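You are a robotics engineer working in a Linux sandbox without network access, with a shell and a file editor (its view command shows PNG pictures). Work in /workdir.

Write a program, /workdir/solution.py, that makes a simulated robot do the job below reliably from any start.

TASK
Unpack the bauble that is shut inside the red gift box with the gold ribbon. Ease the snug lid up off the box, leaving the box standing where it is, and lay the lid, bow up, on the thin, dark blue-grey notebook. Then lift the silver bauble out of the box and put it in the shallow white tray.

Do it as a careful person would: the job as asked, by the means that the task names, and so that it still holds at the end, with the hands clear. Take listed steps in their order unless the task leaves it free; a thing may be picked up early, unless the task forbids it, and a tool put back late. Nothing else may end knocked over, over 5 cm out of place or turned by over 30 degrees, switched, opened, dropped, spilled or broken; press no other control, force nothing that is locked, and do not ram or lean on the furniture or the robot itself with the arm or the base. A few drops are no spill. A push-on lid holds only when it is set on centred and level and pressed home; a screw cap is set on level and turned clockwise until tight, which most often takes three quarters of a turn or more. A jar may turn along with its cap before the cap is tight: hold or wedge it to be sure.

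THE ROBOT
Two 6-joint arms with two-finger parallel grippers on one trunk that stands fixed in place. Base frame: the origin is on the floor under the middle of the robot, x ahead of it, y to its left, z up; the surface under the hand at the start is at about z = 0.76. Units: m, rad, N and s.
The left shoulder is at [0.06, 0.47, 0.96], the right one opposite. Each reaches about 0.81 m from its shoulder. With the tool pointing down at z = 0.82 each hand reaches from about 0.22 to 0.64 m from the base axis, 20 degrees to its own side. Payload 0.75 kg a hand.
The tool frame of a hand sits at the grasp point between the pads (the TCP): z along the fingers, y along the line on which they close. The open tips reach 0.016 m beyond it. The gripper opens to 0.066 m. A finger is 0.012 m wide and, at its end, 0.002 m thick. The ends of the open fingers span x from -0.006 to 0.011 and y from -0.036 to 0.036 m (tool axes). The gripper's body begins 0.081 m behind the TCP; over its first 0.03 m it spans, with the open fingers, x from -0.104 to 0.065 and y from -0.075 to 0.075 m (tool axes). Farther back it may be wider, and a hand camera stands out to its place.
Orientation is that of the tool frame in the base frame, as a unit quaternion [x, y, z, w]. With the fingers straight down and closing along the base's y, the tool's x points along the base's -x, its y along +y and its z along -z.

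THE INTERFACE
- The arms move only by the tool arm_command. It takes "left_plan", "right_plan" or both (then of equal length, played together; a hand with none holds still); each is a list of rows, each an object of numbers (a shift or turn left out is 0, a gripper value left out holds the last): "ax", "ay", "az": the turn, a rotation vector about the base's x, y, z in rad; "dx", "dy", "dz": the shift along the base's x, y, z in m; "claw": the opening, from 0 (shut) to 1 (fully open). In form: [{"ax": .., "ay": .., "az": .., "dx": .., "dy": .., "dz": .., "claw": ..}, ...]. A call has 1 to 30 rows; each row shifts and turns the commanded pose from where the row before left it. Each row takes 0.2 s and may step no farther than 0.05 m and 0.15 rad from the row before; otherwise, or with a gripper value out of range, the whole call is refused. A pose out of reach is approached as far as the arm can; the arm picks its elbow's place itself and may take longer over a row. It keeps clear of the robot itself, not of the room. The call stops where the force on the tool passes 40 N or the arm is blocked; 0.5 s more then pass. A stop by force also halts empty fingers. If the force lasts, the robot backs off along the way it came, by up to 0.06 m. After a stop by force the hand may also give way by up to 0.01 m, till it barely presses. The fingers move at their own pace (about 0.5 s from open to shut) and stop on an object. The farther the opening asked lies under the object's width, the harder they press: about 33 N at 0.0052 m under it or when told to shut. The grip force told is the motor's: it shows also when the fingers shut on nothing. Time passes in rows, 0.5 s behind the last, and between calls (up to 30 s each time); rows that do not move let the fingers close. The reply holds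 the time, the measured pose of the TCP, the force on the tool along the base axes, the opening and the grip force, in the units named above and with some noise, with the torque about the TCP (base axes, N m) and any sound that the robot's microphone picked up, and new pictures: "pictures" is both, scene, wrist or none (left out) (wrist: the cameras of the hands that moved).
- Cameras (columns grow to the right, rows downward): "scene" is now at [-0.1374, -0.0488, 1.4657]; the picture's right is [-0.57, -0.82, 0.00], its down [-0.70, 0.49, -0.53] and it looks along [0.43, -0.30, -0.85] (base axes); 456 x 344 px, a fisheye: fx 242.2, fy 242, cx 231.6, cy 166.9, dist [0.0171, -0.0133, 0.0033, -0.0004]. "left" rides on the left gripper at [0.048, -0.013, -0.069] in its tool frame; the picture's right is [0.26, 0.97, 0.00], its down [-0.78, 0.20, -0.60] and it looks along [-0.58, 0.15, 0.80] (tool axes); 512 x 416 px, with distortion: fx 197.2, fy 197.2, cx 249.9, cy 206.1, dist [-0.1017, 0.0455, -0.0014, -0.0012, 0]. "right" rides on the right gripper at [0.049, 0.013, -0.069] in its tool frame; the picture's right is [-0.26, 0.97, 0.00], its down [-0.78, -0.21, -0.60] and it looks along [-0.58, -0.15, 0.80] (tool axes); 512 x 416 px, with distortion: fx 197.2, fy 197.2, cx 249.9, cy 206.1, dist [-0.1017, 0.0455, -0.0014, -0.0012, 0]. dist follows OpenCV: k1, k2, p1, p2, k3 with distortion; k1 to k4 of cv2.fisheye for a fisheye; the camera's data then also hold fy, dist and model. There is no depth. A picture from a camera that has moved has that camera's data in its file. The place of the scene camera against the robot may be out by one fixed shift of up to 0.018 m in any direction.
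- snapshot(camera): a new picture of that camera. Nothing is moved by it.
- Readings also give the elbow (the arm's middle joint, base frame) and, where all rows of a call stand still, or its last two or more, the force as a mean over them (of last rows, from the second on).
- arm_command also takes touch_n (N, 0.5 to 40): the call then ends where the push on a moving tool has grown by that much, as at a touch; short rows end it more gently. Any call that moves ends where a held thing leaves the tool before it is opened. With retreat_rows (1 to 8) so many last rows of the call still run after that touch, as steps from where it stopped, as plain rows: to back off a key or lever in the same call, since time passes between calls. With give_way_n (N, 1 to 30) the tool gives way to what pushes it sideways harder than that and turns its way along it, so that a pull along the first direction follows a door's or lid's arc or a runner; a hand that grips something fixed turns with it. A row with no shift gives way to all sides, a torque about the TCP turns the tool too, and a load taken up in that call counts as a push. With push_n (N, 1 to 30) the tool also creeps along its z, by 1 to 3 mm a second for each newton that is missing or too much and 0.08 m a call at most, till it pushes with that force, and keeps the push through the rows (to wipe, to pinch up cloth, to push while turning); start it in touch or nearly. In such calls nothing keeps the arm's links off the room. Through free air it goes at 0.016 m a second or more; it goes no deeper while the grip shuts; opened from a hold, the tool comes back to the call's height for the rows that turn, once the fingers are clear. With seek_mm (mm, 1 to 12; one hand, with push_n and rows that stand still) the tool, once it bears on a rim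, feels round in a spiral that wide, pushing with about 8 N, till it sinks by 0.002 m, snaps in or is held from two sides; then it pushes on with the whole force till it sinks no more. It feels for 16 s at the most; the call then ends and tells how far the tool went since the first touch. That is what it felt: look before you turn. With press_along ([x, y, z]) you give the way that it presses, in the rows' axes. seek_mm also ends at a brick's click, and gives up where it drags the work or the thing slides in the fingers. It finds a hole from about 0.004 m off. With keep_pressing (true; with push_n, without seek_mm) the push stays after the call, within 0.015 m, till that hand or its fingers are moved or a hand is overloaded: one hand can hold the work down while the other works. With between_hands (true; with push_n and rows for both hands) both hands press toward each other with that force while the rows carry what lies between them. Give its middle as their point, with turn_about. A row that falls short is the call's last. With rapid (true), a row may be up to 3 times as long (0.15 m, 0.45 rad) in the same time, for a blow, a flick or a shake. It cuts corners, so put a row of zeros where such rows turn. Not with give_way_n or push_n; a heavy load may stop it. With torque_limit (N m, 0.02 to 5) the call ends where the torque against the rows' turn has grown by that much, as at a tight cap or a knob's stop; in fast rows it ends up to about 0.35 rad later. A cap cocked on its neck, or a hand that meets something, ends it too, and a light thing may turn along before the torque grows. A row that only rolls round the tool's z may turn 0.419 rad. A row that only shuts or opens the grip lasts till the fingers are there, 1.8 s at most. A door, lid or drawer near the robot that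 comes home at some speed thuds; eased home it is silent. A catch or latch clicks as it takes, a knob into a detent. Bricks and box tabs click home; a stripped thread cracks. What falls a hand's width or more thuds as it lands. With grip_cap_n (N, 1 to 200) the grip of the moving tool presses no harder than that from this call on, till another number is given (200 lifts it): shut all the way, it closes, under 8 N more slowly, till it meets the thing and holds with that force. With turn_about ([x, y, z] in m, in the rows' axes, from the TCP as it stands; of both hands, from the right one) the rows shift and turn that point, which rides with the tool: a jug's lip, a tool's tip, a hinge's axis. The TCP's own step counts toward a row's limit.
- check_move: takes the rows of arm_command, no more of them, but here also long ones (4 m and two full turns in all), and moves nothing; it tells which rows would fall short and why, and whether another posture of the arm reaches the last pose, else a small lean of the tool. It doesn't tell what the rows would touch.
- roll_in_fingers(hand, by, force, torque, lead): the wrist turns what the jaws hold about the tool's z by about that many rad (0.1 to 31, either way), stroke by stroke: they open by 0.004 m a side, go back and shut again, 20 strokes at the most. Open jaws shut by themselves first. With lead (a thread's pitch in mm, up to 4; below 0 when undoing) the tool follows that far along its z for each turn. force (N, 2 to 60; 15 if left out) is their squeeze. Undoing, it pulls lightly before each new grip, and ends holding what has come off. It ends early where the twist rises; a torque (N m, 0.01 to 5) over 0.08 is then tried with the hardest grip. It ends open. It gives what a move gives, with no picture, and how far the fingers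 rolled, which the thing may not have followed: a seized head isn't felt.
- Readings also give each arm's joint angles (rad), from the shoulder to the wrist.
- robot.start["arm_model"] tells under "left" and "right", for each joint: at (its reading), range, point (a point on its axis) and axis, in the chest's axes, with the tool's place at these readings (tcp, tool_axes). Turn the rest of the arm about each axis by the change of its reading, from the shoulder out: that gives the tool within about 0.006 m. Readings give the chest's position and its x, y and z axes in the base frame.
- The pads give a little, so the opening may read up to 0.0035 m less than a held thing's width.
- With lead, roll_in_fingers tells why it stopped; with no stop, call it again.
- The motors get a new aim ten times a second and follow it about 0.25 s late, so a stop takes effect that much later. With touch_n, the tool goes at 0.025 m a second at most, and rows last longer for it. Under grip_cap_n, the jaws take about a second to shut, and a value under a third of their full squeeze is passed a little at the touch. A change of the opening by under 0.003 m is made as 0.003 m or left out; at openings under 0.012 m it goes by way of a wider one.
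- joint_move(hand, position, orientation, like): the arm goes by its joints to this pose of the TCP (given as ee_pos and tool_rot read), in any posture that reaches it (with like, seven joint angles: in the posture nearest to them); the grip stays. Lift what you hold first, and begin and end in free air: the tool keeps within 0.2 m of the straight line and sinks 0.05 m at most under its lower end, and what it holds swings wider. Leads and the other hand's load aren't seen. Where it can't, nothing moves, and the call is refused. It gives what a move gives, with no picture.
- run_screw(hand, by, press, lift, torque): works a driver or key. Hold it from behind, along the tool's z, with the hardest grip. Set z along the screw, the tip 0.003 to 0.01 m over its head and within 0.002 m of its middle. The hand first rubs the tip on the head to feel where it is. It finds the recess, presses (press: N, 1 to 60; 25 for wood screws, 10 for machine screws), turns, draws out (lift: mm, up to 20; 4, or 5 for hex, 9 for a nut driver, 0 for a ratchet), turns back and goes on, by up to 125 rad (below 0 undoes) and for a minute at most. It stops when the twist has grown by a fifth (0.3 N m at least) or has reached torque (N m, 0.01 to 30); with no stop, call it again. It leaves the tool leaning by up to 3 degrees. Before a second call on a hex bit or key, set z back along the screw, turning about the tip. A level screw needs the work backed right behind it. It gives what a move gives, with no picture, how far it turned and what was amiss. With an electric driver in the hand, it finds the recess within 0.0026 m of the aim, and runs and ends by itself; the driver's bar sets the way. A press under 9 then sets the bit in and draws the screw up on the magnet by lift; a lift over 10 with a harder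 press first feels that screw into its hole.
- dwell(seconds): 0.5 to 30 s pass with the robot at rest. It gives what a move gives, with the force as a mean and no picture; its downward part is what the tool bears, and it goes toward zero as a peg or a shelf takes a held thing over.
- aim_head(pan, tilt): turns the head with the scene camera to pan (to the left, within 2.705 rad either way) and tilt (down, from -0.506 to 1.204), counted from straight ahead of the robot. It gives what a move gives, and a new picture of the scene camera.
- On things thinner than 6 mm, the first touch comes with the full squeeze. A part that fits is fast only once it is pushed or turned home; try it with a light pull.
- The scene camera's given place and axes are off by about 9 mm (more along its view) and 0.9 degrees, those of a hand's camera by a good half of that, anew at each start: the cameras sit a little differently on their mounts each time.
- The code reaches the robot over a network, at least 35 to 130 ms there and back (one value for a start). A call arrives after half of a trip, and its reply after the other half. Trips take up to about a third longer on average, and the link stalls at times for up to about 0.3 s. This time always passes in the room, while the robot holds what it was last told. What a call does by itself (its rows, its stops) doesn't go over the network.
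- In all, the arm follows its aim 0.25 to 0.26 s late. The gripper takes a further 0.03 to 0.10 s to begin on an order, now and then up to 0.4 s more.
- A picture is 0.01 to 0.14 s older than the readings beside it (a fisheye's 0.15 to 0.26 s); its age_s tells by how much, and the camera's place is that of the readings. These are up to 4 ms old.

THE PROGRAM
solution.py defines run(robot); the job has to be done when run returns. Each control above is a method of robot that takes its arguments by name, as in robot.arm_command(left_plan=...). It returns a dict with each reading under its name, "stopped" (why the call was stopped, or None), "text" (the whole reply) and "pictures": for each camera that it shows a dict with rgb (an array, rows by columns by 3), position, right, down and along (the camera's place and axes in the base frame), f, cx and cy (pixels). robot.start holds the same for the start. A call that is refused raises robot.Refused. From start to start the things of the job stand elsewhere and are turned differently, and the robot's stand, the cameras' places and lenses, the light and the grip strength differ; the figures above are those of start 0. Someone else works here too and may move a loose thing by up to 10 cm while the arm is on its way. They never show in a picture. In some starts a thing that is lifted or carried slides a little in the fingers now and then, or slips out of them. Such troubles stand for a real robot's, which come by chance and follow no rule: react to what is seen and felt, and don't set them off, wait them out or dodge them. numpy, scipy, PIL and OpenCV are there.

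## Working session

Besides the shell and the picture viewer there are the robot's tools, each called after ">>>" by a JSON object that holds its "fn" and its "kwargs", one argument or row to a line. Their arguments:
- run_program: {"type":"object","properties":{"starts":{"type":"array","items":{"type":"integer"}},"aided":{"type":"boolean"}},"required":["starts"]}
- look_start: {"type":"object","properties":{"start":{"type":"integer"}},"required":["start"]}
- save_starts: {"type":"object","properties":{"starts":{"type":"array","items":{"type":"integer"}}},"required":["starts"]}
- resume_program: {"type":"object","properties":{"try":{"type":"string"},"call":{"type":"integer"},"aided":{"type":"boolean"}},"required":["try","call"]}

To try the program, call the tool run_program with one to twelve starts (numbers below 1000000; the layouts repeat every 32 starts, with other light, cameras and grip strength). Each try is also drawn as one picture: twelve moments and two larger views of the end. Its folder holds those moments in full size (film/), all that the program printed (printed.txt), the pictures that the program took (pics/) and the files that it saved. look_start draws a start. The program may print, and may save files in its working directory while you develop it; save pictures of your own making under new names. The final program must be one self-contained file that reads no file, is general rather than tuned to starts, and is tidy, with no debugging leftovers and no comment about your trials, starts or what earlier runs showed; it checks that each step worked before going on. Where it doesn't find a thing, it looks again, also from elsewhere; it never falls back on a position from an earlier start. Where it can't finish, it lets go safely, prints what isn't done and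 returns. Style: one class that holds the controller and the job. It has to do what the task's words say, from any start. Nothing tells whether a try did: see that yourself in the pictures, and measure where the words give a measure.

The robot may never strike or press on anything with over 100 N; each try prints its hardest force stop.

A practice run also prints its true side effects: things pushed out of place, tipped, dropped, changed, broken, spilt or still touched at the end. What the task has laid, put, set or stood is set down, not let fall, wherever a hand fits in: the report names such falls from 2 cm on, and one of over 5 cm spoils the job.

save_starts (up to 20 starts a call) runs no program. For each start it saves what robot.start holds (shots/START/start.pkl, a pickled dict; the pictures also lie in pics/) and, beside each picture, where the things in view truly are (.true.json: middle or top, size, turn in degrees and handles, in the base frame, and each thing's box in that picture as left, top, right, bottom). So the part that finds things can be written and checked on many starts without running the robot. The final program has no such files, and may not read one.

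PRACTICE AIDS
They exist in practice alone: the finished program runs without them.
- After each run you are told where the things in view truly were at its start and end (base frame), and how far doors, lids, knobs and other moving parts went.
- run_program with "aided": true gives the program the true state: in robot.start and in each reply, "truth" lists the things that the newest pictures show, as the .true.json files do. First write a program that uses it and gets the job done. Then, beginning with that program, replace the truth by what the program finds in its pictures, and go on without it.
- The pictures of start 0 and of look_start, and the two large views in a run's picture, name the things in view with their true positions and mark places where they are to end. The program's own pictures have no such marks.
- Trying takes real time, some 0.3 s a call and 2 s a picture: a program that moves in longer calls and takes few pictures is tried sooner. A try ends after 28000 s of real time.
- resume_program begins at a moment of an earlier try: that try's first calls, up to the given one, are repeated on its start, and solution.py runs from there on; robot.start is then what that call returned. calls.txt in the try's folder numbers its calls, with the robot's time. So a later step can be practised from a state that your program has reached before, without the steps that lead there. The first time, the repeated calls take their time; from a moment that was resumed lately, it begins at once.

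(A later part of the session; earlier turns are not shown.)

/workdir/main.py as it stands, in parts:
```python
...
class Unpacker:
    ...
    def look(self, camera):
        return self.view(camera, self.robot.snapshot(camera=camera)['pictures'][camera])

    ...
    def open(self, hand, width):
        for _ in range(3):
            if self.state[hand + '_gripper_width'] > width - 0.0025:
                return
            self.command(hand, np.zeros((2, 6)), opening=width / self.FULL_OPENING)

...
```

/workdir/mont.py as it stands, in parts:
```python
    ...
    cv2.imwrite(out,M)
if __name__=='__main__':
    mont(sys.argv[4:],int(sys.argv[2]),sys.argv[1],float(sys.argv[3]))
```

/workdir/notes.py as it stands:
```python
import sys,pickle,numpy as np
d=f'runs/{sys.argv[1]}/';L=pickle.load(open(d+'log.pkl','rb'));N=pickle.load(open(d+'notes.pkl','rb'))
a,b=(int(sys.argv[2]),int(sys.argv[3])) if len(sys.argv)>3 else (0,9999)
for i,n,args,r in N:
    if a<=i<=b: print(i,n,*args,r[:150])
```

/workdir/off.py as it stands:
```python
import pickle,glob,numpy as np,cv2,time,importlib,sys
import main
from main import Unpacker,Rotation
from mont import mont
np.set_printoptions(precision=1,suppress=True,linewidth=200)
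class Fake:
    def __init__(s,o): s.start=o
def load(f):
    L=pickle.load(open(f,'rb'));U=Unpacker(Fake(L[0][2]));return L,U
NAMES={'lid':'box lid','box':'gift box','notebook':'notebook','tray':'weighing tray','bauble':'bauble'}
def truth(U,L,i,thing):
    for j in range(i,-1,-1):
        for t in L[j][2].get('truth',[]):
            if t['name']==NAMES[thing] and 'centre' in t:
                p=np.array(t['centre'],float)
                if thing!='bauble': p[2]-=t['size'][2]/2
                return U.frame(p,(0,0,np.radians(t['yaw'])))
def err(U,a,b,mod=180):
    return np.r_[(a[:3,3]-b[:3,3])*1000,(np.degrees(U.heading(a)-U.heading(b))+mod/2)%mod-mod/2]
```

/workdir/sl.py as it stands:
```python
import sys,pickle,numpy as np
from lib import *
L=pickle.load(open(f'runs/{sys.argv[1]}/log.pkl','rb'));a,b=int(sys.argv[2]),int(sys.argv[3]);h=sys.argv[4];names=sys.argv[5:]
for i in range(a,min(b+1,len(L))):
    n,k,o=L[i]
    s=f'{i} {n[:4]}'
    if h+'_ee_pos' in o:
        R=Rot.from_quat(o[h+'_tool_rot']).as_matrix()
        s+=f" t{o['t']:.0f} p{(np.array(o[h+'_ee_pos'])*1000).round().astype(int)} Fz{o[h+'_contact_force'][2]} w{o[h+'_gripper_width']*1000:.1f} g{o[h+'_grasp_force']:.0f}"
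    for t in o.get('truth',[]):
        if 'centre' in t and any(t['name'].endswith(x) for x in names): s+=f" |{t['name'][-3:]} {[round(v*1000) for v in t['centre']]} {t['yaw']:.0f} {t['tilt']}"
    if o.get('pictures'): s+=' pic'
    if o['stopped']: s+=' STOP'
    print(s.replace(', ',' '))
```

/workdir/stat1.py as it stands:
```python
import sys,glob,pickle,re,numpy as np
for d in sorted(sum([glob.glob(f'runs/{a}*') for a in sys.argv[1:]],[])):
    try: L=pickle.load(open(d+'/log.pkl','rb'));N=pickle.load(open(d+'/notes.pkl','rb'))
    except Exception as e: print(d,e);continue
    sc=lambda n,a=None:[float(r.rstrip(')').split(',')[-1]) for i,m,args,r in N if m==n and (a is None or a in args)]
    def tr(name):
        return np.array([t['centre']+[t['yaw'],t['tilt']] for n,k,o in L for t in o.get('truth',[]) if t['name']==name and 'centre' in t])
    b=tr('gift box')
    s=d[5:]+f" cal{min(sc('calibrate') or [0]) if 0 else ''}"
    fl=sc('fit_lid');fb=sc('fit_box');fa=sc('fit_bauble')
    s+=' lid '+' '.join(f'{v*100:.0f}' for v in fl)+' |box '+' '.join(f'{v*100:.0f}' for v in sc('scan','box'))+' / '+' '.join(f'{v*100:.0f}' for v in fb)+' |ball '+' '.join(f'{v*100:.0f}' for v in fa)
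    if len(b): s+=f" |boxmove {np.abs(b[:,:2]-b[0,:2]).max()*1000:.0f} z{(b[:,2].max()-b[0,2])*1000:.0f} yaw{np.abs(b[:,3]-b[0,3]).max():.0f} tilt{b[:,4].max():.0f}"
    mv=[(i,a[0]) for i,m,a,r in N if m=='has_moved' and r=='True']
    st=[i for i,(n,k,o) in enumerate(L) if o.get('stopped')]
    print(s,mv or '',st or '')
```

>>> {"fn": "run_program", "kwargs": {
  "starts": [96,97,98,99,100,101,102,103,104,105,106,107]
}}

```text
start 96: the program ran to its end; ended at 118 s after 92 calls; force stops 0; side effects: none; picture: runs/015_start96/film.png
truly, at the start (base frame, m): box lid middle [0.335, -0.17, 0.857], turned -90.0 degrees; notebook middle [0.326, 0.091, 0.766], turned 173.0 degrees; weighing tray top [0.334, -0.524, 0.764], turned 62.0 degrees; gift box middle [0.335, -0.17, 0.808], turned -90.0 degrees; weighing tray middle [0.334, -0.524, 0.77], turned 62.0 degrees; wooden oval middle [0.475, -0.41, 0.761], turned -80.0 degrees
truly, at the end (base frame, m): box lid middle [0.328, 0.087, 0.798], turned -98.0 degrees; notebook middle [0.326, 0.091, 0.766], turned 173.0 degrees; bauble middle [0.339, -0.517, 0.794], turned -92.0 degrees; weighing tray top [0.333, -0.524, 0.764], turned 62.0 degrees; weighing tray middle [0.333, -0.524, 0.77], turned 62.0 degrees; wooden oval middle [0.475, -0.41, 0.761], turned -80.0 degrees; wooden umbrella middle [0.516, -0.541, 0.761], turned -82.0 degrees; wooden oval middle [0.53, -0.405, 0.761], turned -40.0 degrees; gift box middle [0.335, -0.169, 0.808], turned -93.0 degrees; wooden raindrop middle [0.635, -0.45, 0.761], turned -50.0 degrees; wooden raindrop middle [0.645, -0.52, 0.761], turned -15.0 degrees; art brush middle [0.61, 0.545, 0.765], turned 2.0 degrees
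Done: the lid lies on the notebook and the bauble in the tray.

start 97: the program ran to its end; ended at 117 s after 87 calls; force stops 0; side effects: none; picture: runs/015_start97/film.png
truly, at the start (base frame, m): box lid middle [0.38, -0.028, 0.857], turned -90.0 degrees; notebook middle [0.352, 0.243, 0.766], turned -47.0 degrees; weighing tray top [0.349, -0.375, 0.764], turned -159.0 degrees; gift box middle [0.38, -0.028, 0.808], turned -90.0 degrees; weighing tray middle [0.349, -0.375, 0.77], turned -159.0 degrees; wooden oval middle [0.52, -0.268, 0.761], turned -80.0 degrees; craft kit in cellophane middle [0.77, 0.027, 0.785], turned -120.0 degrees
truly, at the end (base frame, m): box lid middle [0.353, 0.244, 0.798], turned -140.0 degrees; notebook middle [0.352, 0.243, 0.766], turned -47.0 degrees; bauble middle [0.347, -0.376, 0.794], turned -89.0 degrees; weighing tray top [0.348, -0.376, 0.764], turned -159.0 degrees; weighing tray middle [0.348, -0.376, 0.77], turned -159.0 degrees; wooden umbrella middle [0.561, -0.399, 0.761], turned -82.0 degrees; wooden oval middle [0.52, -0.268, 0.761], turned -80.0 degrees; sanding block middle [0.55, -0.638, 0.775], turned -20.0 degrees; wooden oval middle [0.575, -0.263, 0.761], turned -40.0 degrees
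Done: the lid lies on the notebook and the bauble in the tray.

start 98: the program ran to its end; ended at 109 s after 88 calls; force stops 0; side effects: none; picture: runs/015_start98/film.png
truly, at the start (base frame, m): box lid middle [0.41, -0.07, 0.857], turned -90.0 degrees; notebook middle [0.321, 0.17, 0.766], turned 118.0 degrees; weighing tray top [0.345, -0.394, 0.764], turned 180.0 degrees; gift box middle [0.41, -0.07, 0.808], turned -90.0 degrees; weighing tray middle [0.345, -0.394, 0.77], turned 180.0 degrees; craft kit in cellophane middle [0.77, 0.027, 0.785], turned -120.0 degrees
truly, at the end (base frame, m): box lid middle [0.311, 0.181, 0.798], turned -155.0 degrees; notebook middle [0.321, 0.17, 0.766], turned 118.0 degrees; bauble middle [0.347, -0.402, 0.794], turned -91.0 degrees; weighing tray top [0.345, -0.394, 0.764], turned 180.0 degrees; weighing tray middle [0.345, -0.394, 0.77], turned 180.0 degrees; wooden umbrella middle [0.591, -0.441, 0.761], turned -82.0 degrees; wooden oval middle [0.55, -0.31, 0.761], turned -80.0 degrees; wooden oval middle [0.605, -0.305, 0.761], turned -40.0 degrees; sanding block middle [0.58, -0.68, 0.775], turned -20.0 degrees
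Done: the lid lies on the notebook and the bauble in the tray.

start 99: the program ran to its end; ended at 119 s after 91 calls; force stops 0; side effects: none; picture: runs/015_start99/film.png
truly, at the start (base frame, m): box lid middle [0.38, -0.03, 0.857], turned -90.0 degrees; notebook middle [0.33, 0.217, 0.766], turned 52.0 degrees; weighing tray top [0.328, -0.348, 0.764], turned -111.0 degrees; gift box middle [0.38, -0.03, 0.808], turned -90.0 degrees; weighing tray middle [0.328, -0.348, 0.77], turned -111.0 degrees; wooden oval middle [0.52, -0.27, 0.761], turned -80.0 degrees; wooden oval middle [0.575, -0.265, 0.761], turned -40.0 degrees; wooden umbrella middle [0.561, -0.401, 0.761], turned -82.0 degrees
truly, at the end (base frame, m): box lid middle [0.332, 0.214, 0.798], turned -129.0 degrees; notebook middle [0.33, 0.217, 0.766], turned 52.0 degrees; bauble middle [0.336, -0.341, 0.794], turned -92.0 degrees; weighing tray top [0.328, -0.348, 0.764], turned -111.0 degrees; weighing tray middle [0.328, -0.348, 0.77], turned -111.0 degrees; wooden umbrella middle [0.561, -0.401, 0.761], turned -82.0 degrees; wooden oval middle [0.52, -0.27, 0.761], turned -80.0 degrees; sanding block middle [0.55, -0.64, 0.775], turned -20.0 degrees; wooden oval middle [0.575, -0.265, 0.761], turned -40.0 degrees
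Done: the lid lies on the notebook and the bauble in the tray.

start 100: the program ran to its end; ended at 114 s after 86 calls; force stops 0; side effects: none; picture: runs/015_start100/film.png
truly, at the start (base frame, m): box lid middle [0.315, -0.07, 0.857], turned -90.0 degrees; notebook middle [0.345, 0.234, 0.766], turned -11.0 degrees; weighing tray top [0.342, -0.437, 0.764], turned -91.0 degrees; gift box middle [0.315, -0.07, 0.808], turned -90.0 degrees; wooden oval middle [0.455, -0.31, 0.761], turned -80.0 degrees; weighing tray middle [0.342, -0.437, 0.77], turned -91.0 degrees; wooden oval middle [0.51, -0.305, 0.761], turned -40.0 degrees; wooden umbrella middle [0.496, -0.441, 0.761], turned -82.0 degrees; wooden raindrop middle [0.615, -0.35, 0.761], turned -50.0 degrees
truly, at the end (base frame, m): box lid middle [0.345, 0.235, 0.798], turned -105.0 degrees; notebook middle [0.345, 0.234, 0.766], turned -11.0 degrees; bauble middle [0.341, -0.439, 0.794], turned -92.0 degrees; weighing tray top [0.342, -0.437, 0.764], turned -91.0 degrees; weighing tray middle [0.342, -0.437, 0.77], turned -91.0 degrees; wooden umbrella middle [0.496, -0.441, 0.761], turned -82.0 degrees; wooden oval middle [0.455, -0.31, 0.761], turned -80.0 degrees; wooden oval middle [0.51, -0.305, 0.761], turned -40.0 degrees; sanding block middle [0.485, -0.68, 0.775], turned -20.0 degrees; wooden raindrop middle [0.62, -0.49, 0.761], turned 10.0 degrees; wooden raindrop middle [0.625, -0.42, 0.761], turned -15.0 degrees; wooden raindrop middle [0.615, -0.35, 0.761], turned -50.0 degrees; wooden raindrop middle [0.635, -0.58, 0.761], turned -28.0 degrees
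Done: the lid lies on the notebook and the bauble in the tray.

start 101: the program ran to its end; ended at 105 s after 87 calls; force stops 0; side effects: none; picture: runs/015_start101/film.png
truly, at the start (base frame, m): box lid middle [0.48, -0.008, 0.857], turned -90.0 degrees; notebook middle [0.382, 0.199, 0.766], turned 77.0 degrees; weighing tray top [0.398, -0.229, 0.764], turned 76.0 degrees; gift box middle [0.48, -0.008, 0.808], turned -90.0 degrees; weighing tray middle [0.398, -0.229, 0.77], turned 76.0 degrees; wooden oval middle [0.62, -0.248, 0.761], turned -80.0 degrees
truly, at the end (base frame, m): box lid middle [0.379, 0.195, 0.798], turned -103.0 degrees; notebook middle [0.382, 0.199, 0.766], turned 77.0 degrees; bauble middle [0.393, -0.233, 0.794], turned -95.0 degrees; weighing tray top [0.396, -0.23, 0.764], turned 76.0 degrees; weighing tray middle [0.396, -0.23, 0.77], turned 76.0 degrees; wooden umbrella middle [0.661, -0.38, 0.761], turned -82.0 degrees
Done: the lid lies on the notebook and the bauble in the tray.

start 102: the program ran to its end; ended at 107 s after 86 calls; force stops 0; side effects: none; picture: runs/015_start102/film.png
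truly, at the start (base frame, m): box lid middle [0.316, -0.07, 0.857], turned -90.0 degrees; notebook middle [0.322, 0.193, 0.766], turned 135.0 degrees; weighing tray top [0.332, -0.287, 0.764], turned 79.0 degrees; gift box middle [0.316, -0.07, 0.808], turned -90.0 degrees; weighing tray middle [0.332, -0.287, 0.77], turned 79.0 degrees; wooden oval middle [0.456, -0.31, 0.761], turned -80.0 degrees; wooden oval middle [0.511, -0.305, 0.761], turned -40.0 degrees; craft kit in cellophane middle [0.77, 0.027, 0.785], turned -120.0 degrees
truly, at the end (base frame, m): box lid middle [0.321, 0.199, 0.798], turned -135.0 degrees; notebook middle [0.322, 0.193, 0.766], turned 135.0 degrees; bauble middle [0.334, -0.288, 0.794], turned -92.0 degrees; weighing tray top [0.332, -0.287, 0.764], turned 79.0 degrees; weighing tray middle [0.332, -0.287, 0.77], turned 79.0 degrees; wooden umbrella middle [0.497, -0.441, 0.761], turned -82.0 degrees; wooden oval middle [0.456, -0.31, 0.761], turned -80.0 degrees; wooden oval middle [0.511, -0.305, 0.761], turned -40.0 degrees; sanding block middle [0.486, -0.68, 0.775], turned -20.0 degrees; wooden raindrop middle [0.626, -0.42, 0.761], turned -15.0 degrees; wooden raindrop middle [0.621, -0.49, 0.761], turned 10.0 degrees; wooden raindrop middle [0.616, -0.35, 0.761], turned -50.0 degrees; wooden raindrop middle [0.636, -0.58, 0.761], turned -28.0 degrees
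Done: the lid lies on the notebook and the bauble in the tray.

start 103: the program ran to its end; ended at 112 s after 89 calls; force stops 0; side effects: none; picture: runs/015_start103/film.png
truly, at the start (base frame, m): box lid middle [0.349, -0.07, 0.857], turned -90.0 degrees; notebook middle [0.387, 0.165, 0.766], turned 84.0 degrees; weighing tray top [0.369, -0.331, 0.764], turned 104.0 degrees; gift box middle [0.349, -0.07, 0.808], turned -90.0 degrees; weighing tray middle [0.369, -0.331, 0.77], turned 104.0 degrees; wooden oval middle [0.489, -0.31, 0.761], turned -80.0 degrees; wooden oval middle [0.544, -0.305, 0.761], turned -40.0 degrees
truly, at the end (base frame, m): box lid middle [0.392, 0.164, 0.798], turned -99.0 degrees; notebook middle [0.387, 0.165, 0.766], turned 84.0 degrees; bauble middle [0.364, -0.333, 0.794], turned -92.0 degrees; weighing tray top [0.369, -0.331, 0.764], turned 104.0 degrees; weighing tray middle [0.369, -0.331, 0.77], turned 104.0 degrees; wooden umbrella middle [0.53, -0.441, 0.761], turned -82.0 degrees; wooden oval middle [0.489, -0.31, 0.761], turned -80.0 degrees; wooden oval middle [0.544, -0.305, 0.761], turned -40.0 degrees; sanding block middle [0.519, -0.68, 0.775], turned -20.0 degrees; wooden raindrop middle [0.654, -0.49, 0.761], turned 10.0 degrees; wooden raindrop middle [0.659, -0.42, 0.761], turned -15.0 degrees; wooden raindrop middle [0.649, -0.35, 0.761], turned -50.0 degrees
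Done: the lid lies on the notebook and the bauble in the tray.

start 104: the program ran to its end; ended at 156 s after 106 calls; force stops 1, the hardest at 40 N; side effects: none; picture: runs/015_start104/film.png
truly, at the start (base frame, m): box lid middle [0.48, -0.025, 0.857], turned -90.0 degrees; notebook middle [0.397, 0.181, 0.766], turned -176.0 degrees; weighing tray top [0.44, -0.246, 0.764], turned -119.0 degrees; gift box middle [0.48, -0.025, 0.808], turned -90.0 degrees; weighing tray middle [0.44, -0.246, 0.77], turned -119.0 degrees; wooden oval middle [0.62, -0.265, 0.761], turned -80.0 degrees
truly, at the end (base frame, m): box lid middle [0.398, 0.18, 0.798], turned -89.0 degrees; notebook middle [0.397, 0.181, 0.766], turned -176.0 degrees; bauble middle [0.44, -0.257, 0.794], turned -90.0 degrees; weighing tray top [0.44, -0.246, 0.764], turned -119.0 degrees; weighing tray middle [0.44, -0.246, 0.77], turned -119.0 degrees; wooden umbrella middle [0.661, -0.397, 0.761], turned -82.0 degrees
Done: the lid lies on the notebook and the bauble in the tray.

start 105: the program ran to its end; ended at 106 s after 89 calls; force stops 0; side effects: none; picture: runs/015_start105/film.png
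truly, at the start (base frame, m): box lid middle [0.351, -0.17, 0.857], turned -90.0 degrees; notebook middle [0.324, 0.16, 0.766], turned -81.0 degrees; weighing tray top [0.308, -0.393, 0.764], turned 87.0 degrees; gift box middle [0.351, -0.17, 0.808], turned -90.0 degrees; weighing tray middle [0.308, -0.393, 0.77], turned 87.0 degrees; wooden oval middle [0.491, -0.41, 0.761], turned -80.0 degrees; wooden oval middle [0.546, -0.405, 0.761], turned -40.0 degrees
truly, at the end (base frame, m): box lid middle [0.328, 0.17, 0.798], turned -83.0 degrees; notebook middle [0.325, 0.16, 0.766], turned -81.0 degrees; bauble middle [0.303, -0.396, 0.794], turned -91.0 degrees; weighing tray top [0.307, -0.393, 0.764], turned 87.0 degrees; weighing tray middle [0.307, -0.393, 0.77], turned 87.0 degrees; wooden oval middle [0.491, -0.41, 0.761], turned -80.0 degrees; wooden umbrella middle [0.532, -0.541, 0.761], turned -82.0 degrees; wooden oval middle [0.546, -0.405, 0.761], turned -40.0 degrees; gift box middle [0.351, -0.167, 0.808], turned -91.0 degrees; art brush middle [0.61, 0.545, 0.765], turned 2.0 degrees; wooden raindrop middle [0.651, -0.45, 0.761], turned -50.0 degrees; wooden raindrop middle [0.661, -0.52, 0.761], turned -15.0 degrees; wooden umbrella middle [0.557, 0.677, 0.761], turned -96.0 degrees
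Done: the lid lies on the notebook and the bauble in the tray.

start 106: the program ran to its end; ended at 117 s after 95 calls; force stops 0; side effects: none; picture: runs/015_start106/film.png
truly, at the start (base frame, m): box lid middle [0.38, -0.077, 0.857], turned -90.0 degrees; notebook middle [0.35, 0.177, 0.766], turned 46.0 degrees; weighing tray top [0.354, -0.283, 0.764], turned -110.0 degrees; gift box middle [0.38, -0.077, 0.808], turned -90.0 degrees; weighing tray middle [0.354, -0.283, 0.77], turned -110.0 degrees; wooden oval middle [0.52, -0.317, 0.761], turned -80.0 degrees; wooden oval middle [0.575, -0.312, 0.761], turned -40.0 degrees; wooden umbrella middle [0.561, -0.448, 0.761], turned -82.0 degrees
truly, at the end (base frame, m): box lid middle [0.355, 0.17, 0.798], turned -132.0 degrees; notebook middle [0.35, 0.177, 0.766], turned 46.0 degrees; bauble middle [0.354, -0.283, 0.794], turned -87.0 degrees; weighing tray top [0.354, -0.283, 0.764], turned -110.0 degrees; weighing tray middle [0.354, -0.283, 0.77], turned -110.0 degrees; wooden oval middle [0.52, -0.317, 0.761], turned -80.0 degrees; wooden umbrella middle [0.561, -0.448, 0.761], turned -82.0 degrees; wooden oval middle [0.575, -0.312, 0.761], turned -40.0 degrees; art brush middle [0.61, 0.545, 0.765], turned 2.0 degrees; sanding block middle [0.55, -0.687, 0.775], turned -20.0 degrees
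Done: the lid lies on the notebook and the bauble in the tray.

start 107: the program ran to its end; ended at 108 s after 87 calls; force stops 0; side effects: none; picture: runs/015_start107/film.png
truly, at the start (base frame, m): box lid middle [0.38, -0.072, 0.857], turned -90.0 degrees; notebook middle [0.373, 0.156, 0.766], turned 103.0 degrees; weighing tray top [0.354, -0.333, 0.764], turned 27.0 degrees; gift box middle [0.38, -0.072, 0.808], turned -90.0 degrees; weighing tray middle [0.354, -0.333, 0.77], turned 27.0 degrees; wooden oval middle [0.52, -0.312, 0.761], turned -80.0 degrees; wooden oval middle [0.575, -0.307, 0.761], turned -40.0 degrees; wooden umbrella middle [0.561, -0.443, 0.761], turned -82.0 degrees
truly, at the end (base frame, m): box lid middle [0.36, 0.157, 0.798], turned -78.0 degrees; notebook middle [0.373, 0.156, 0.766], turned 103.0 degrees; bauble middle [0.357, -0.341, 0.794], turned -91.0 degrees; weighing tray top [0.353, -0.333, 0.764], turned 27.0 degrees; weighing tray middle [0.353, -0.333, 0.77], turned 27.0 degrees; wooden umbrella middle [0.561, -0.443, 0.761], turned -82.0 degrees; wooden oval middle [0.52, -0.312, 0.761], turned -80.0 degrees; wooden oval middle [0.575, -0.307, 0.761], turned -40.0 degrees; sanding block middle [0.55, -0.682, 0.775], turned -20.0 degrees
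Done: the lid lies on the notebook and the bauble in the tray.
```

```bash
cd /workdir && python stat1.py 015; python notes.py 015_start104 50 110; cat runs/015_start104/printed.txt; ls runs/015_start104
```

```text
015_start100 cal lid 90 76 73 70 70 57 57 |box 73 73 81 / 88 |ball 42 48 55 63 59 59 29  
015_start101 cal lid 90 74 71 70 57 58 |box 76 75 79 / 84 |ball 73 73 63 66 47 72 72  
015_start102 cal lid 89 76 70 64 63 54 57 |box 76 76 72 / 89 |ball 42 51 61 68 62 62 26  
015_start103 cal lid 88 75 71 70 70 62 62 |box 72 74 87 / 84 |ball 48 52 56 61 64 64 37  
015_start104 cal lid 80 76 74 69 61 61 |box 71 72 78 71 79 / 90 89 |ball 66 66 46 42 38 57 57 21  [57]
015_start105 cal lid 79 70 69 69 68 69 57 57 |box 77 76 85 / 79 |ball 55 68 68 64 62 62 27  
015_start106 cal lid 86 74 70 69 69 57 57 |box 68 70 80 / 88 |ball 44 33 42 51 60 60 34  
015_start107 cal lid 87 75 73 71 70 56 56 |box 74 76 86 / 92 |ball 47 52 56 59 52 52 52  
015_start96 cal lid 83 69 68 68 67 67 55 55 |box 66 66 86 / 85 |ball 45 50 55 64 61 61 30  
015_start97 cal lid 88 75 71 70 70 57 57 |box 74 67 87 / 84 |ball 45 48 57 60 63 63 60  
015_start98 cal lid 92 75 71 70 70 58 56 |box 75 77 86 / 75 |ball 52 40 48 58 48 58 43  
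015_start99 cal lid 94 73 67 60 61 46 51 |box 73 67 86 / 81 |ball 56 54 59 62 47 55 55  
50 choose right box (<484 -40 971 h-94 t15.0>,<484 -38 914 h-94 t12.0>,<485 -26 800 h-94 t12.0>)
52 scan box (<485 -25 760 h-4 t0.0>,0.716)
52 has_moved box False
53 scan box (<488 -38 760 h2 t0.0>,0.784)
53 fit_box (<492 -43 748 h-1 t6.8>,0.900)
53 sight right box <477 -22 749 h-0 t0.0>
54 fit_bauble ([0.476, -0.022, 0.777],0.656)
54 bauble_in_box ([0.476, -0.022, 0.777],[-0.008, 1.563, 3.133, 4.704])
54 choose right bauble (<460 -22 955 h180 t15.0>,<463 -22 898 h180 t12.0>,<474 -22 784 h180 t12.0>)
57 take_bauble False
61 stray_bauble None
61 choose right box (<476 -37 971 h-94 t15.0>,<476 -35 914 h-94 t12.0>,<477 -23 800 h-94 t12.0>)
63 scan box (<477 -19 760 h-2 t0.0>,0.714)
63 has_moved box False
64 scan box (<487 -37 760 h2 t0.0>,0.794)
64 fit_box (<492 -42 748 h-0 t6.3>,0.887)
64 sight right box <478 -23 749 h-0 t0.0>
65 fit_bauble ([0.477, -0.024, 0.779],0.662)
65 bauble_in_box ([0.477, -0.024, 0.779],[-0.006, 1.565, 3.136, 4.707])
65 choose right bauble (<462 -24 957 h180 t15.0>,<464 -24 900 h180 t12.0>,<476 -24 786 h180 t12.0>)
69 fit_bauble ([0.486, -0.017, 0.771],0.457)
71 fit_bauble ([0.484, -0.017, 0.779],0.425)
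73 fit_bauble ([0.482, -0.017, 0.784],0.376)
77 take_bauble True
77 choose right tray (<471 -19 913 h179 t12.2>,<443 -245 913 h179 t8.6>,<443 -245 840 h179 t8.6>,<443 -245 811 h179 t8.6>)
79 scan tray (<445 -243 760 h62 t0.0>,0.743)
79 has_moved tray False
81 scan tray (<443 -245 760 h60 t0.0>,0.882)
81 has_moved tray False
83 scan tray (<445 -245 760 h62 t0.0>,0.842)
83 has_moved tray False
100 set_down right True
100 put_bauble True
102 fit_bauble ([0.444, -0.256, 0.793],0.567)
102 fit_bauble ([0.444, -0.256, 0.794],0.567)
102 fit_bauble ([0.468, -0.185, 0.801],0.212)
106 scan tray (<443 -245 760 h60 t0.0>,0.894)
106 has_moved tray False
106 bauble_is_in_tray True
Done: the lid lies on the notebook and the bauble in the tray.
calls.txt
film
film.png
log.pkl
notes.pkl
pics
printed.txt
solution.py
```

View /workdir/runs/015_start104/film.png

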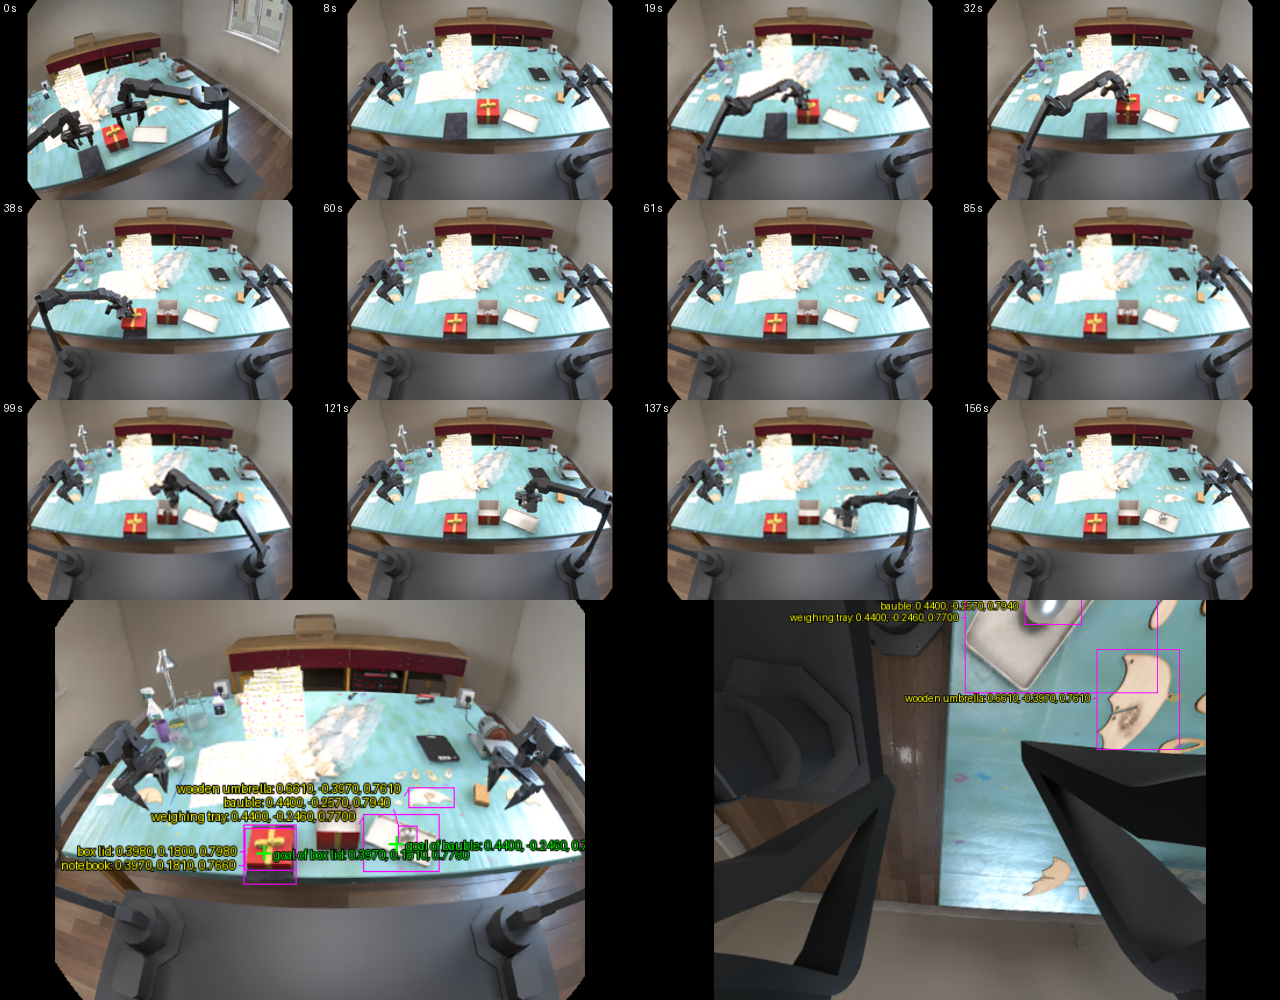

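```bash
cd /workdir && python - <<'EOF'
import pickle,numpy as np
L=pickle.load(open('runs/015_start104/log.pkl','rb'))
for i in range(51,70):
    n,k,o=L[i]
    if n=='arm_command':
        p=k.get('right_plan') or k.get('left_plan')
        tot=np.sum([[r.get(a,0) for a in ('dx','dy','dz','ax','ay','az')] for r in p],0)
        print(i,len(p),tot.round(3),o['right_ee_pos'],o['right_contact_force'],o['right_joint angles'],o['stopped'])
print(L[57][2]['text'][:900])
print(L[0][2]['arm_model']['right']['range'])
EOF
python sl.py 015_start104 76 104 right
```

```text
51 17 [ 0.153  0.399 -0.093  0.288  0.038 -0.429] [0.4819, -0.0453, 0.9667] [-20.5, -20.4, -5.6] [0.737, 0.871, 0.0, 0.522, 0.159, 1.573, 2.395] None
55 30 [-0.016  0.017 -0.011 -0.558 -0.668  3.498] [0.4726, -0.0338, 0.9599] [-8.4, -9.5, -0.2] [0.808, 1.012, 0.0, 0.257, 0.017, 1.733, 0.309] None
56 10 [-0.005  0.006 -0.    -0.322 -0.095  1.157] [0.4705, -0.0357, 0.9323] [11.6, 11.3, -3.9] [0.81, 1.051, 0.0, 0.271, 0.01, 1.737, 0.251] None
57 27 [-0.008  0.014 -0.034 -0.31  -0.295  2.566] [0.4627, -0.0253, 0.9037] [4.8, 5.8, 1.6] [0.848, 0.948, 0.0, 0.571, -0.042, 1.513, -1.909] stopped in row 25 (right hand): the force on the tool passed its limit at 40 N (the readings are from after the stop); the commanded pose is now the measured one
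58 6 [0.    0.    0.056 0.    0.    0.   ] [0.4631, -0.0251, 0.9439] [5.5, 7.6, 2.2] [0.848, 1.028, 0.0, 0.278, -0.042, 1.719, -1.909] None
59 30 [-0.094 -0.388  0.125  0.168  0.159 -3.544] [0.3727, -0.4129, 1.0757] [16.0, 3.7, 8.3] [0.188, -0.113, 0.0, 1.649, -0.012, 1.642, 0.976] None
60 4 [-0.039 -0.027 -0.01   0.004  0.012 -0.396] [0.332, -0.4399, 1.0677] [14.6, 2.9, 7.5] [0.11, -0.251, 0.0, 1.815, 0.0, 1.625, 1.295] None
62 17 [ 0.144  0.403 -0.097  0.274 -0.013 -0.448] [0.4731, -0.0433, 0.969] [-17.2, -16.7, -3.2] [0.752, 0.82, 0.0, 0.609, 0.15, 1.527, 2.41] None
66 30 [-0.009  0.014 -0.012 -0.584 -0.669  3.504] [0.4645, -0.0253, 0.9599] [-4.4, -5.7, 1.8] [0.874, 1.03, 0.0, 0.229, -0.129, 1.744, -1.087] None
67 10 [-3.000e-03  5.000e-03 -1.000e-03 -3.260e-01 -9.300e-02  1.156e+00] [0.4615, -0.0201, 0.9348] [5.3, 5.9, -4.0] [0.916, 1.016, 0.0, 0.351, -0.225, 1.662, -2.248] None
68 5 [ 0.003 -0.004 -0.035 -0.04  -0.029  0.011] [0.463, -0.0257, 0.9004] [17.4, 22.4, 1.9] [0.923, 0.953, 0.0, 0.593, -0.271, 1.501, -2.225] None
t: 77.0
left_ee_pos: [0.334, 0.4363, 1.0722]
left_tool_rot: [-0.56, 0.828, -0.013, -0.012]
left_contact_force: [3.5, -0.1, 2.3]
left_torque: [-0.03, 0.26, -0.02]
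left_gripper_width: 0.066
left_grasp_force: 0.0
left_joint angles: [0.096, -0.274, 0.0, 1.822, 0.037, 1.595, 1.286]
left_elbow: [0.036, 0.4718, 1.2651]
right_ee_pos: [0.4627, -0.0253, 0.9037]
right_tool_rot: [0.98, -0.192, 0.046, -0.037]
right_contact_force: [4.8, 5.8, 1.6]
right_torque: [-0.07, -0.07, 0.02]
right_gripper_width: 0.066
right_grasp_force: 0.1
right_joint angles: [0.848, 0.948, 0.0, 0.571, -0.042, 1.513, -1.909]
right_elbow: [0.2438, -0.261, 1.0859]
right joints allow a turn about the tool's z of: [4.887, -1.047]
chest position: [0.0001, -0.0001, 0.96]
chest axes: [[1.0, 0.0, 0.0], [0.0, 1.0, 0.0], [0.0, 0.0, 1.0]]
head pan, tilt: [-0.002, 0.749]
stops so far: 1, the hardest at 40 N
stopped in row 25 (right hand): 
[[-3.05433, 3.05433], [-1.81514, 1.22173], [0.0, 0.0], [0.03491, 3.10669], [-3.05433, 3.05433], [-1.8326, 2.19911], [-3.05433, 3.05433]]
76 arm_ t113 p[480 -18 790] Fz4.7 w55.2 g12
77 arm_ t117 p[471 -19 912] Fz1.4 w55.2 g12
78 arm_ t118 p[469 -21 901] Fz0.0 w55.2 g12
79 snap pic
80 arm_ t121 p[ 442 -241  915] Fz-0.3 w55.2 g12
81 snap pic
82 arm_ t123 p[ 443 -245  858] Fz6.5 w55.2 g12
83 snap pic
84 arm_ t125 p[ 443 -248  811] Fz6.3 w55.2 g13
85 arm_ t126 p[ 443 -248  809] Fz5.6 w55.2 g12
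86 arm_ t127 p[ 443 -248  807] Fz6.2 w55.2 g12
87 arm_ t128 p[ 443 -248  805] Fz5.5 w55.2 g12
88 arm_ t129 p[ 443 -248  804] Fz6.0 w55.2 g12
89 arm_ t130 p[ 443 -248  801] Fz5.3 w55.2 g12
90 arm_ t131 p[ 443 -248  798] Fz6.0 w55.2 g12
91 arm_ t132 p[ 443 -248  797] Fz6.5 w55.2 g12
92 arm_ t133 p[ 442 -248  795] Fz5.8 w55.2 g12
93 arm_ t134 p[ 443 -248  793] Fz6.0 w55.2 g12
94 arm_ t135 p[ 443 -248  791] Fz5.4 w55.2 g12
95 arm_ t136 p[ 442 -248  789] Fz5.9 w55.2 g12
96 arm_ t137 p[ 443 -248  788] Fz9.0 w55.2 g12
97 arm_ t138 p[ 443 -248  788] Fz10.9 w55.2 g12
98 arm_ t139 p[ 442 -248  788] Fz0.9 w55.2 g12
99 arm_ t140 p[ 440 -249  788] Fz0.0 w66.0 g0
100 arm_ t143 p[ 437 -253  832] Fz-9.2 w66.0 g0
101 arm_ t145 p[ 439 -251  901] Fz-9.8 w66.0 g0
102 snap pic
103 arm_ t148 p[ 441 -250  960] Fz-10.6 w66.0 g0
104 arm_ t155 p[ 352 -423 1068] Fz4.5 w66.0 g0
```

```bash
cd /workdir && cat > stat2.py <<'EOF'
import sys,glob,pickle,numpy as np
rows=[]
for d in sorted(sum([glob.glob(f'runs/{a}*') for a in sys.argv[1:]],[])):
    L=pickle.load(open(d+'/log.pkl','rb'))
    s=d[5:]
    for h in ('left','right'):
        R=[(np.linalg.norm(o[h+'_contact_force']),o[h+'_joint angles'][3],i,o[h+'_ee_pos'][2],o[h+'_joint angles'][6]) for i,(n,k,o) in enumerate(L) if n=='arm_command' and h+'_plan' in k and i>4]
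        rows+=R
        m=max(R);e=min(R,key=lambda r:r[1])
        s+=f' | {h[0]} Fmax {m[0]:.0f} (elb {m[1]:.2f} z{m[3]:.2f}) elbmin {e[1]:.2f} z{e[3]:.2f} roll {min(r[4] for r in R):.1f}..{max(r[4] for r in R):.1f}'
    print(s)
R=np.array(rows)
for a,b in zip([0,.3,.4,.5,.6,.7,.8,1,1.3],[.3,.4,.5,.6,.7,.8,1,1.3,3]):
    f=R[(R[:,1]>=a)&(R[:,1]<b),0]
    if len(f): print(a,b,len(f),np.percentile(f,[50,90,100]).round(0))
EOF
python stat2.py 013 014 015
```

```text
013_start42 | l Fmax 25 (elb 0.92 z0.92) elbmin 0.83 z0.92 roll 1.1..2.4 | r Fmax 30 (elb 0.90 z0.97) elbmin 0.90 z0.97 roll 0.6..1.3
013_start47 | l Fmax 31 (elb 0.77 z0.97) elbmin 0.77 z0.97 roll 1.3..2.4 | r Fmax 35 (elb 0.52 z0.97) elbmin 0.52 z0.97 roll 0.4..1.3
013_start52 | l Fmax 29 (elb 0.59 z0.92) elbmin 0.52 z0.93 roll 0.9..2.2 | r Fmax 36 (elb 0.69 z0.93) elbmin 0.50 z0.96 roll -2.5..2.3
014_start50 | l Fmax 18 (elb 1.46 z0.88) elbmin 1.34 z0.92 roll 0.8..2.3 | r Fmax 29 (elb 0.72 z0.99) elbmin 0.59 z0.97 roll -2.3..1.3
014_start51 | l Fmax 29 (elb 0.73 z0.97) elbmin 0.67 z0.93 roll 1.3..2.5 | r Fmax 32 (elb 0.91 z0.89) elbmin 0.26 z0.96 roll -2.2..1.3
014_start53 | l Fmax 19 (elb 1.14 z0.98) elbmin 1.06 z0.93 roll 0.8..2.4 | r Fmax 33 (elb 0.83 z0.89) elbmin 0.33 z0.95 roll -2.1..1.3
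014_start54 | l Fmax 31 (elb 0.53 z0.93) elbmin 0.53 z0.93 roll 1.3..2.5 | r Fmax 22 (elb 1.07 z0.97) elbmin 1.07 z0.97 roll 0.3..1.3
014_start55 | l Fmax 18 (elb 1.38 z0.93) elbmin 1.33 z0.92 roll 0.6..2.3 | r Fmax 31 (elb 0.72 z0.97) elbmin 0.72 z0.97 roll -2.5..1.3
014_start56 | l Fmax 28 (elb 0.57 z0.91) elbmin 0.27 z0.92 roll 1.1..2.4 | r Fmax 29 (elb 0.79 z0.97) elbmin 0.79 z0.97 roll -1.1..1.3
014_start57 | l Fmax 20 (elb 1.28 z0.97) elbmin 1.16 z0.93 roll 1.3..2.4 | r Fmax 24 (elb 0.99 z0.99) elbmin 0.89 z0.97 roll -2.4..1.3
014_start58 | l Fmax 21 (elb 1.23 z0.93) elbmin 1.15 z0.93 roll 1.3..2.5 | r Fmax 23 (elb 1.08 z0.97) elbmin 1.08 z0.97 roll 0.5..1.3
014_start59 | l Fmax 22 (elb 1.20 z0.97) elbmin 1.11 z0.92 roll 1.0..2.4 | r Fmax 25 (elb 0.93 z0.97) elbmin 0.93 z0.97 roll -2.2..1.3
014_start60 | l Fmax 18 (elb 1.40 z0.92) elbmin 1.35 z0.92 roll 1.3..2.3 | r Fmax 31 (elb 0.81 z0.89) elbmin 0.39 z0.97 roll -2.3..1.3
014_start61 | l Fmax 30 (elb 0.65 z0.92) elbmin 0.63 z0.93 roll 1.3..2.5 | r Fmax 23 (elb 1.02 z0.97) elbmin 1.02 z0.97 roll 0.2..1.3
014_start62 | l Fmax 21 (elb 1.00 z0.98) elbmin 1.00 z0.98 roll 1.3..2.4 | r Fmax 32 (elb 0.81 z0.89) elbmin 0.28 z0.96 roll -2.0..1.3
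015_start100 | l Fmax 19 (elb 1.22 z0.93) elbmin 1.15 z0.94 roll 1.2..2.5 | r Fmax 22 (elb 1.12 z0.97) elbmin 1.12 z0.97 roll 0.2..1.3
015_start101 | l Fmax 28 (elb 0.73 z0.93) elbmin 0.72 z0.93 roll 1.3..2.3 | r Fmax 32 (elb 0.57 z0.97) elbmin 0.57 z0.97 roll 1.3..2.4
015_start102 | l Fmax 21 (elb 1.20 z0.93) elbmin 1.16 z0.94 roll 0.9..2.5 | r Fmax 23 (elb 1.11 z0.97) elbmin 1.11 z0.97 roll 0.5..1.3
015_start103 | l Fmax 25 (elb 1.09 z0.92) elbmin 1.01 z0.93 roll 1.3..2.5 | r Fmax 23 (elb 1.00 z0.97) elbmin 1.00 z0.97 roll 0.3..1.3
015_start104 | l Fmax 28 (elb 0.65 z0.97) elbmin 0.59 z0.93 roll 1.3..2.3 | r Fmax 35 (elb 0.56 z0.86) elbmin 0.22 z0.90 roll -2.5..2.4
015_start105 | l Fmax 35 (elb 0.46 z0.93) elbmin 0.46 z0.93 roll 1.1..2.6 | r Fmax 19 (elb 1.41 z0.97) elbmin 1.41 z0.97 roll 0.3..1.3
015_start106 | l Fmax 26 (elb 1.02 z0.87) elbmin 0.82 z0.93 roll 1.1..2.5 | r Fmax 32 (elb 0.83 z0.97) elbmin 0.83 z0.97 roll 0.6..1.3
015_start107 | l Fmax 27 (elb 0.94 z0.97) elbmin 0.91 z0.93 roll 1.3..2.5 | r Fmax 32 (elb 0.75 z0.97) elbmin 0.75 z0.97 roll 0.3..1.3
015_start96 | l Fmax 32 (elb 0.67 z0.97) elbmin 0.52 z0.94 roll 1.2..2.6 | r Fmax 19 (elb 1.46 z0.97) elbmin 1.46 z0.97 roll -0.2..1.3
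015_start97 | l Fmax 20 (elb 1.20 z0.93) elbmin 1.15 z0.93 roll 0.9..2.4 | r Fmax 22 (elb 0.96 z0.99) elbmin 0.87 z0.97 roll -2.7..1.3
015_start98 | l Fmax 26 (elb 0.82 z0.92) elbmin 0.77 z0.92 roll 0.8..2.4 | r Fmax 34 (elb 0.83 z0.88) elbmin 0.47 z0.97 roll 0.2..1.3
015_start99 | l Fmax 18 (elb 1.20 z0.93) elbmin 1.15 z0.94 roll 0.9..2.3 | r Fmax 27 (elb 0.58 z0.90) elbmin 0.25 z0.96 roll -2.1..1.3
0 0.3 12 [11. 17. 19.]
0.3 0.4 3 [ 9. 20. 23.]
0.4 0.5 7 [16. 34. 35.]
0.5 0.6 35 [28. 34. 35.]
0.6 0.7 44 [18. 29. 36.]
0.7 0.8 61 [15. 29. 32.]
0.8 1 110 [14. 29. 34.]
1 1.3 228 [ 9. 21. 31.]
1.3 3 979 [ 7. 13. 19.]
```

```bash
cd /workdir && cat o4.py
```

```text
from off import *
import json
for s in range(32):
    o=pickle.load(open(f'shots/{s}/start.pkl','rb'));U=Unpacker(Fake(o));T={}
    for f in glob.glob(f'shots/{s}/pics/*.true.json'):
        for t in json.load(open(f))['things']:
            if 'centre' in t: T[t['name']]=t
    P=lambda n,z,d=0:U.frame((*T[n]['centre'][:2],z),(0,0,np.radians(T[n]['yaw']+d)))
    t0=time.time();out=f'{s}'
    try:
        lid=P('box lid',.831,90);r=U.choose('left',U.knot_routes(lid),'lid');grip=np.linalg.inv(lid)@r[1]
        def setp(h,p): U.state=dict(U.state);U.state[h+'_ee_pos']=p[:3,3];U.state[h+'_tool_rot']=Rotation.from_matrix(p[:3,:3]).as_quat()
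        tl=lambda p:f'{np.degrees(U.heading(p)):.0f}/{np.degrees(np.arccos(min(1,-p[2,2]))):.0f}'
        out+=' lid '+tl(r[1]);setp('left',r[2]);U.places={'notebook':P('notebook',.76),'box':P('gift box' if 'gift box' in T else 'box lid',.76)}
        r=U.choose('left',U.laying_routes(grip),'nb');out+=' nb '+tl(r[-1])
        c=U.places['box'][:3,3]+[0,0,.034];r=U.choose('right',U.bauble_routes(c,U.wall_headings(U.places['box'],c)),'b');out+=' ball '+tl(r[2]);setp('right',r[1])
        U.places['tray']=P('weighing tray',.76);r=U.choose('right',U.tray_routes(),'t');out+=' tray '+tl(r[-1])
    except Exception as e: out+=' '+repr(e)
    print(out,f'{time.time()-t0:.1f}s',end=' | ' if s%2==0 else '\n')
print([U.inverse(h,U.downward((.33,.44*s,1.06),1.2*s)) for h,s in U.SIDES.items()],[U.inverse(h,U.downward((.36,.12*s,1.06),s*np.pi/2,.35)) for h,s in U.SIDES.items()],[U.inverse(h,U.downward((.45,.3*s,1.0),0)) for h,s in U.SIDES.items()])
```

```bash
cd /workdir && cat mont.py; cat > o6.py <<'EOF'
from off import *
import re
def replay(d):
    L,U=load(d+'/log.pkl');N=pickle.load(open(d+'/notes.pkl','rb'))
    return L,U,N
if __name__=='__main__':
    d='runs/'+sys.argv[1];L,U,N=replay(d);ims=[]
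    for i in map(int,sys.argv[2:]):
        for c,p in L[i][2]['pictures'].items():
            im=np.ascontiguousarray(p['rgb']).astype(np.uint8);cv2.putText(im,str(i),(5,20),0,.6,(255,255,0),1);ims.append(cv2.resize(im,(512,416)))
    while len(ims)%3: ims.append(ims[0]*0)
    cv2.imwrite('v/m.png',np.vstack([np.hstack(ims[i:i+3]) for i in range(0,len(ims),3)])[...,::-1])
EOF
python o6.py 015_start104 65 69 71 73 102
```

```text
import sys,cv2,numpy as np
def mont(files,cols,out,scale=1.0,labels=None):
    ims=[cv2.imread(f) if isinstance(f,str) else f for f in files]
    if scale!=1: ims=[cv2.resize(i,None,fx=scale,fy=scale,interpolation=cv2.INTER_CUBIC if scale>1 else cv2.INTER_AREA) for i in ims]
    h=max(i.shape[0] for i in ims); w=max(i.shape[1] for i in ims)
    rows=(len(ims)+cols-1)//cols
    M=np.zeros((rows*h,cols*w,3),np.uint8)
    for k,i in enumerate(ims):
        i=i.copy()
        lab=labels[k] if labels else (files[k][-28:] if isinstance(files[k],str) else '')
        cv2.putText(i,lab,(3,14),cv2.FONT_HERSHEY_SIMPLEX,0.45,(0,255,255),1)
        M[(k//cols)*h:(k//cols)*h+i.shape[0],(k%cols)*w:(k%cols)*w+i.shape[1]]=i
    cv2.imwrite(out,M)
if __name__=='__main__':
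    mont(sys.argv[4:],int(sys.argv[2]),sys.argv[1],float(sys.argv[3]))
```

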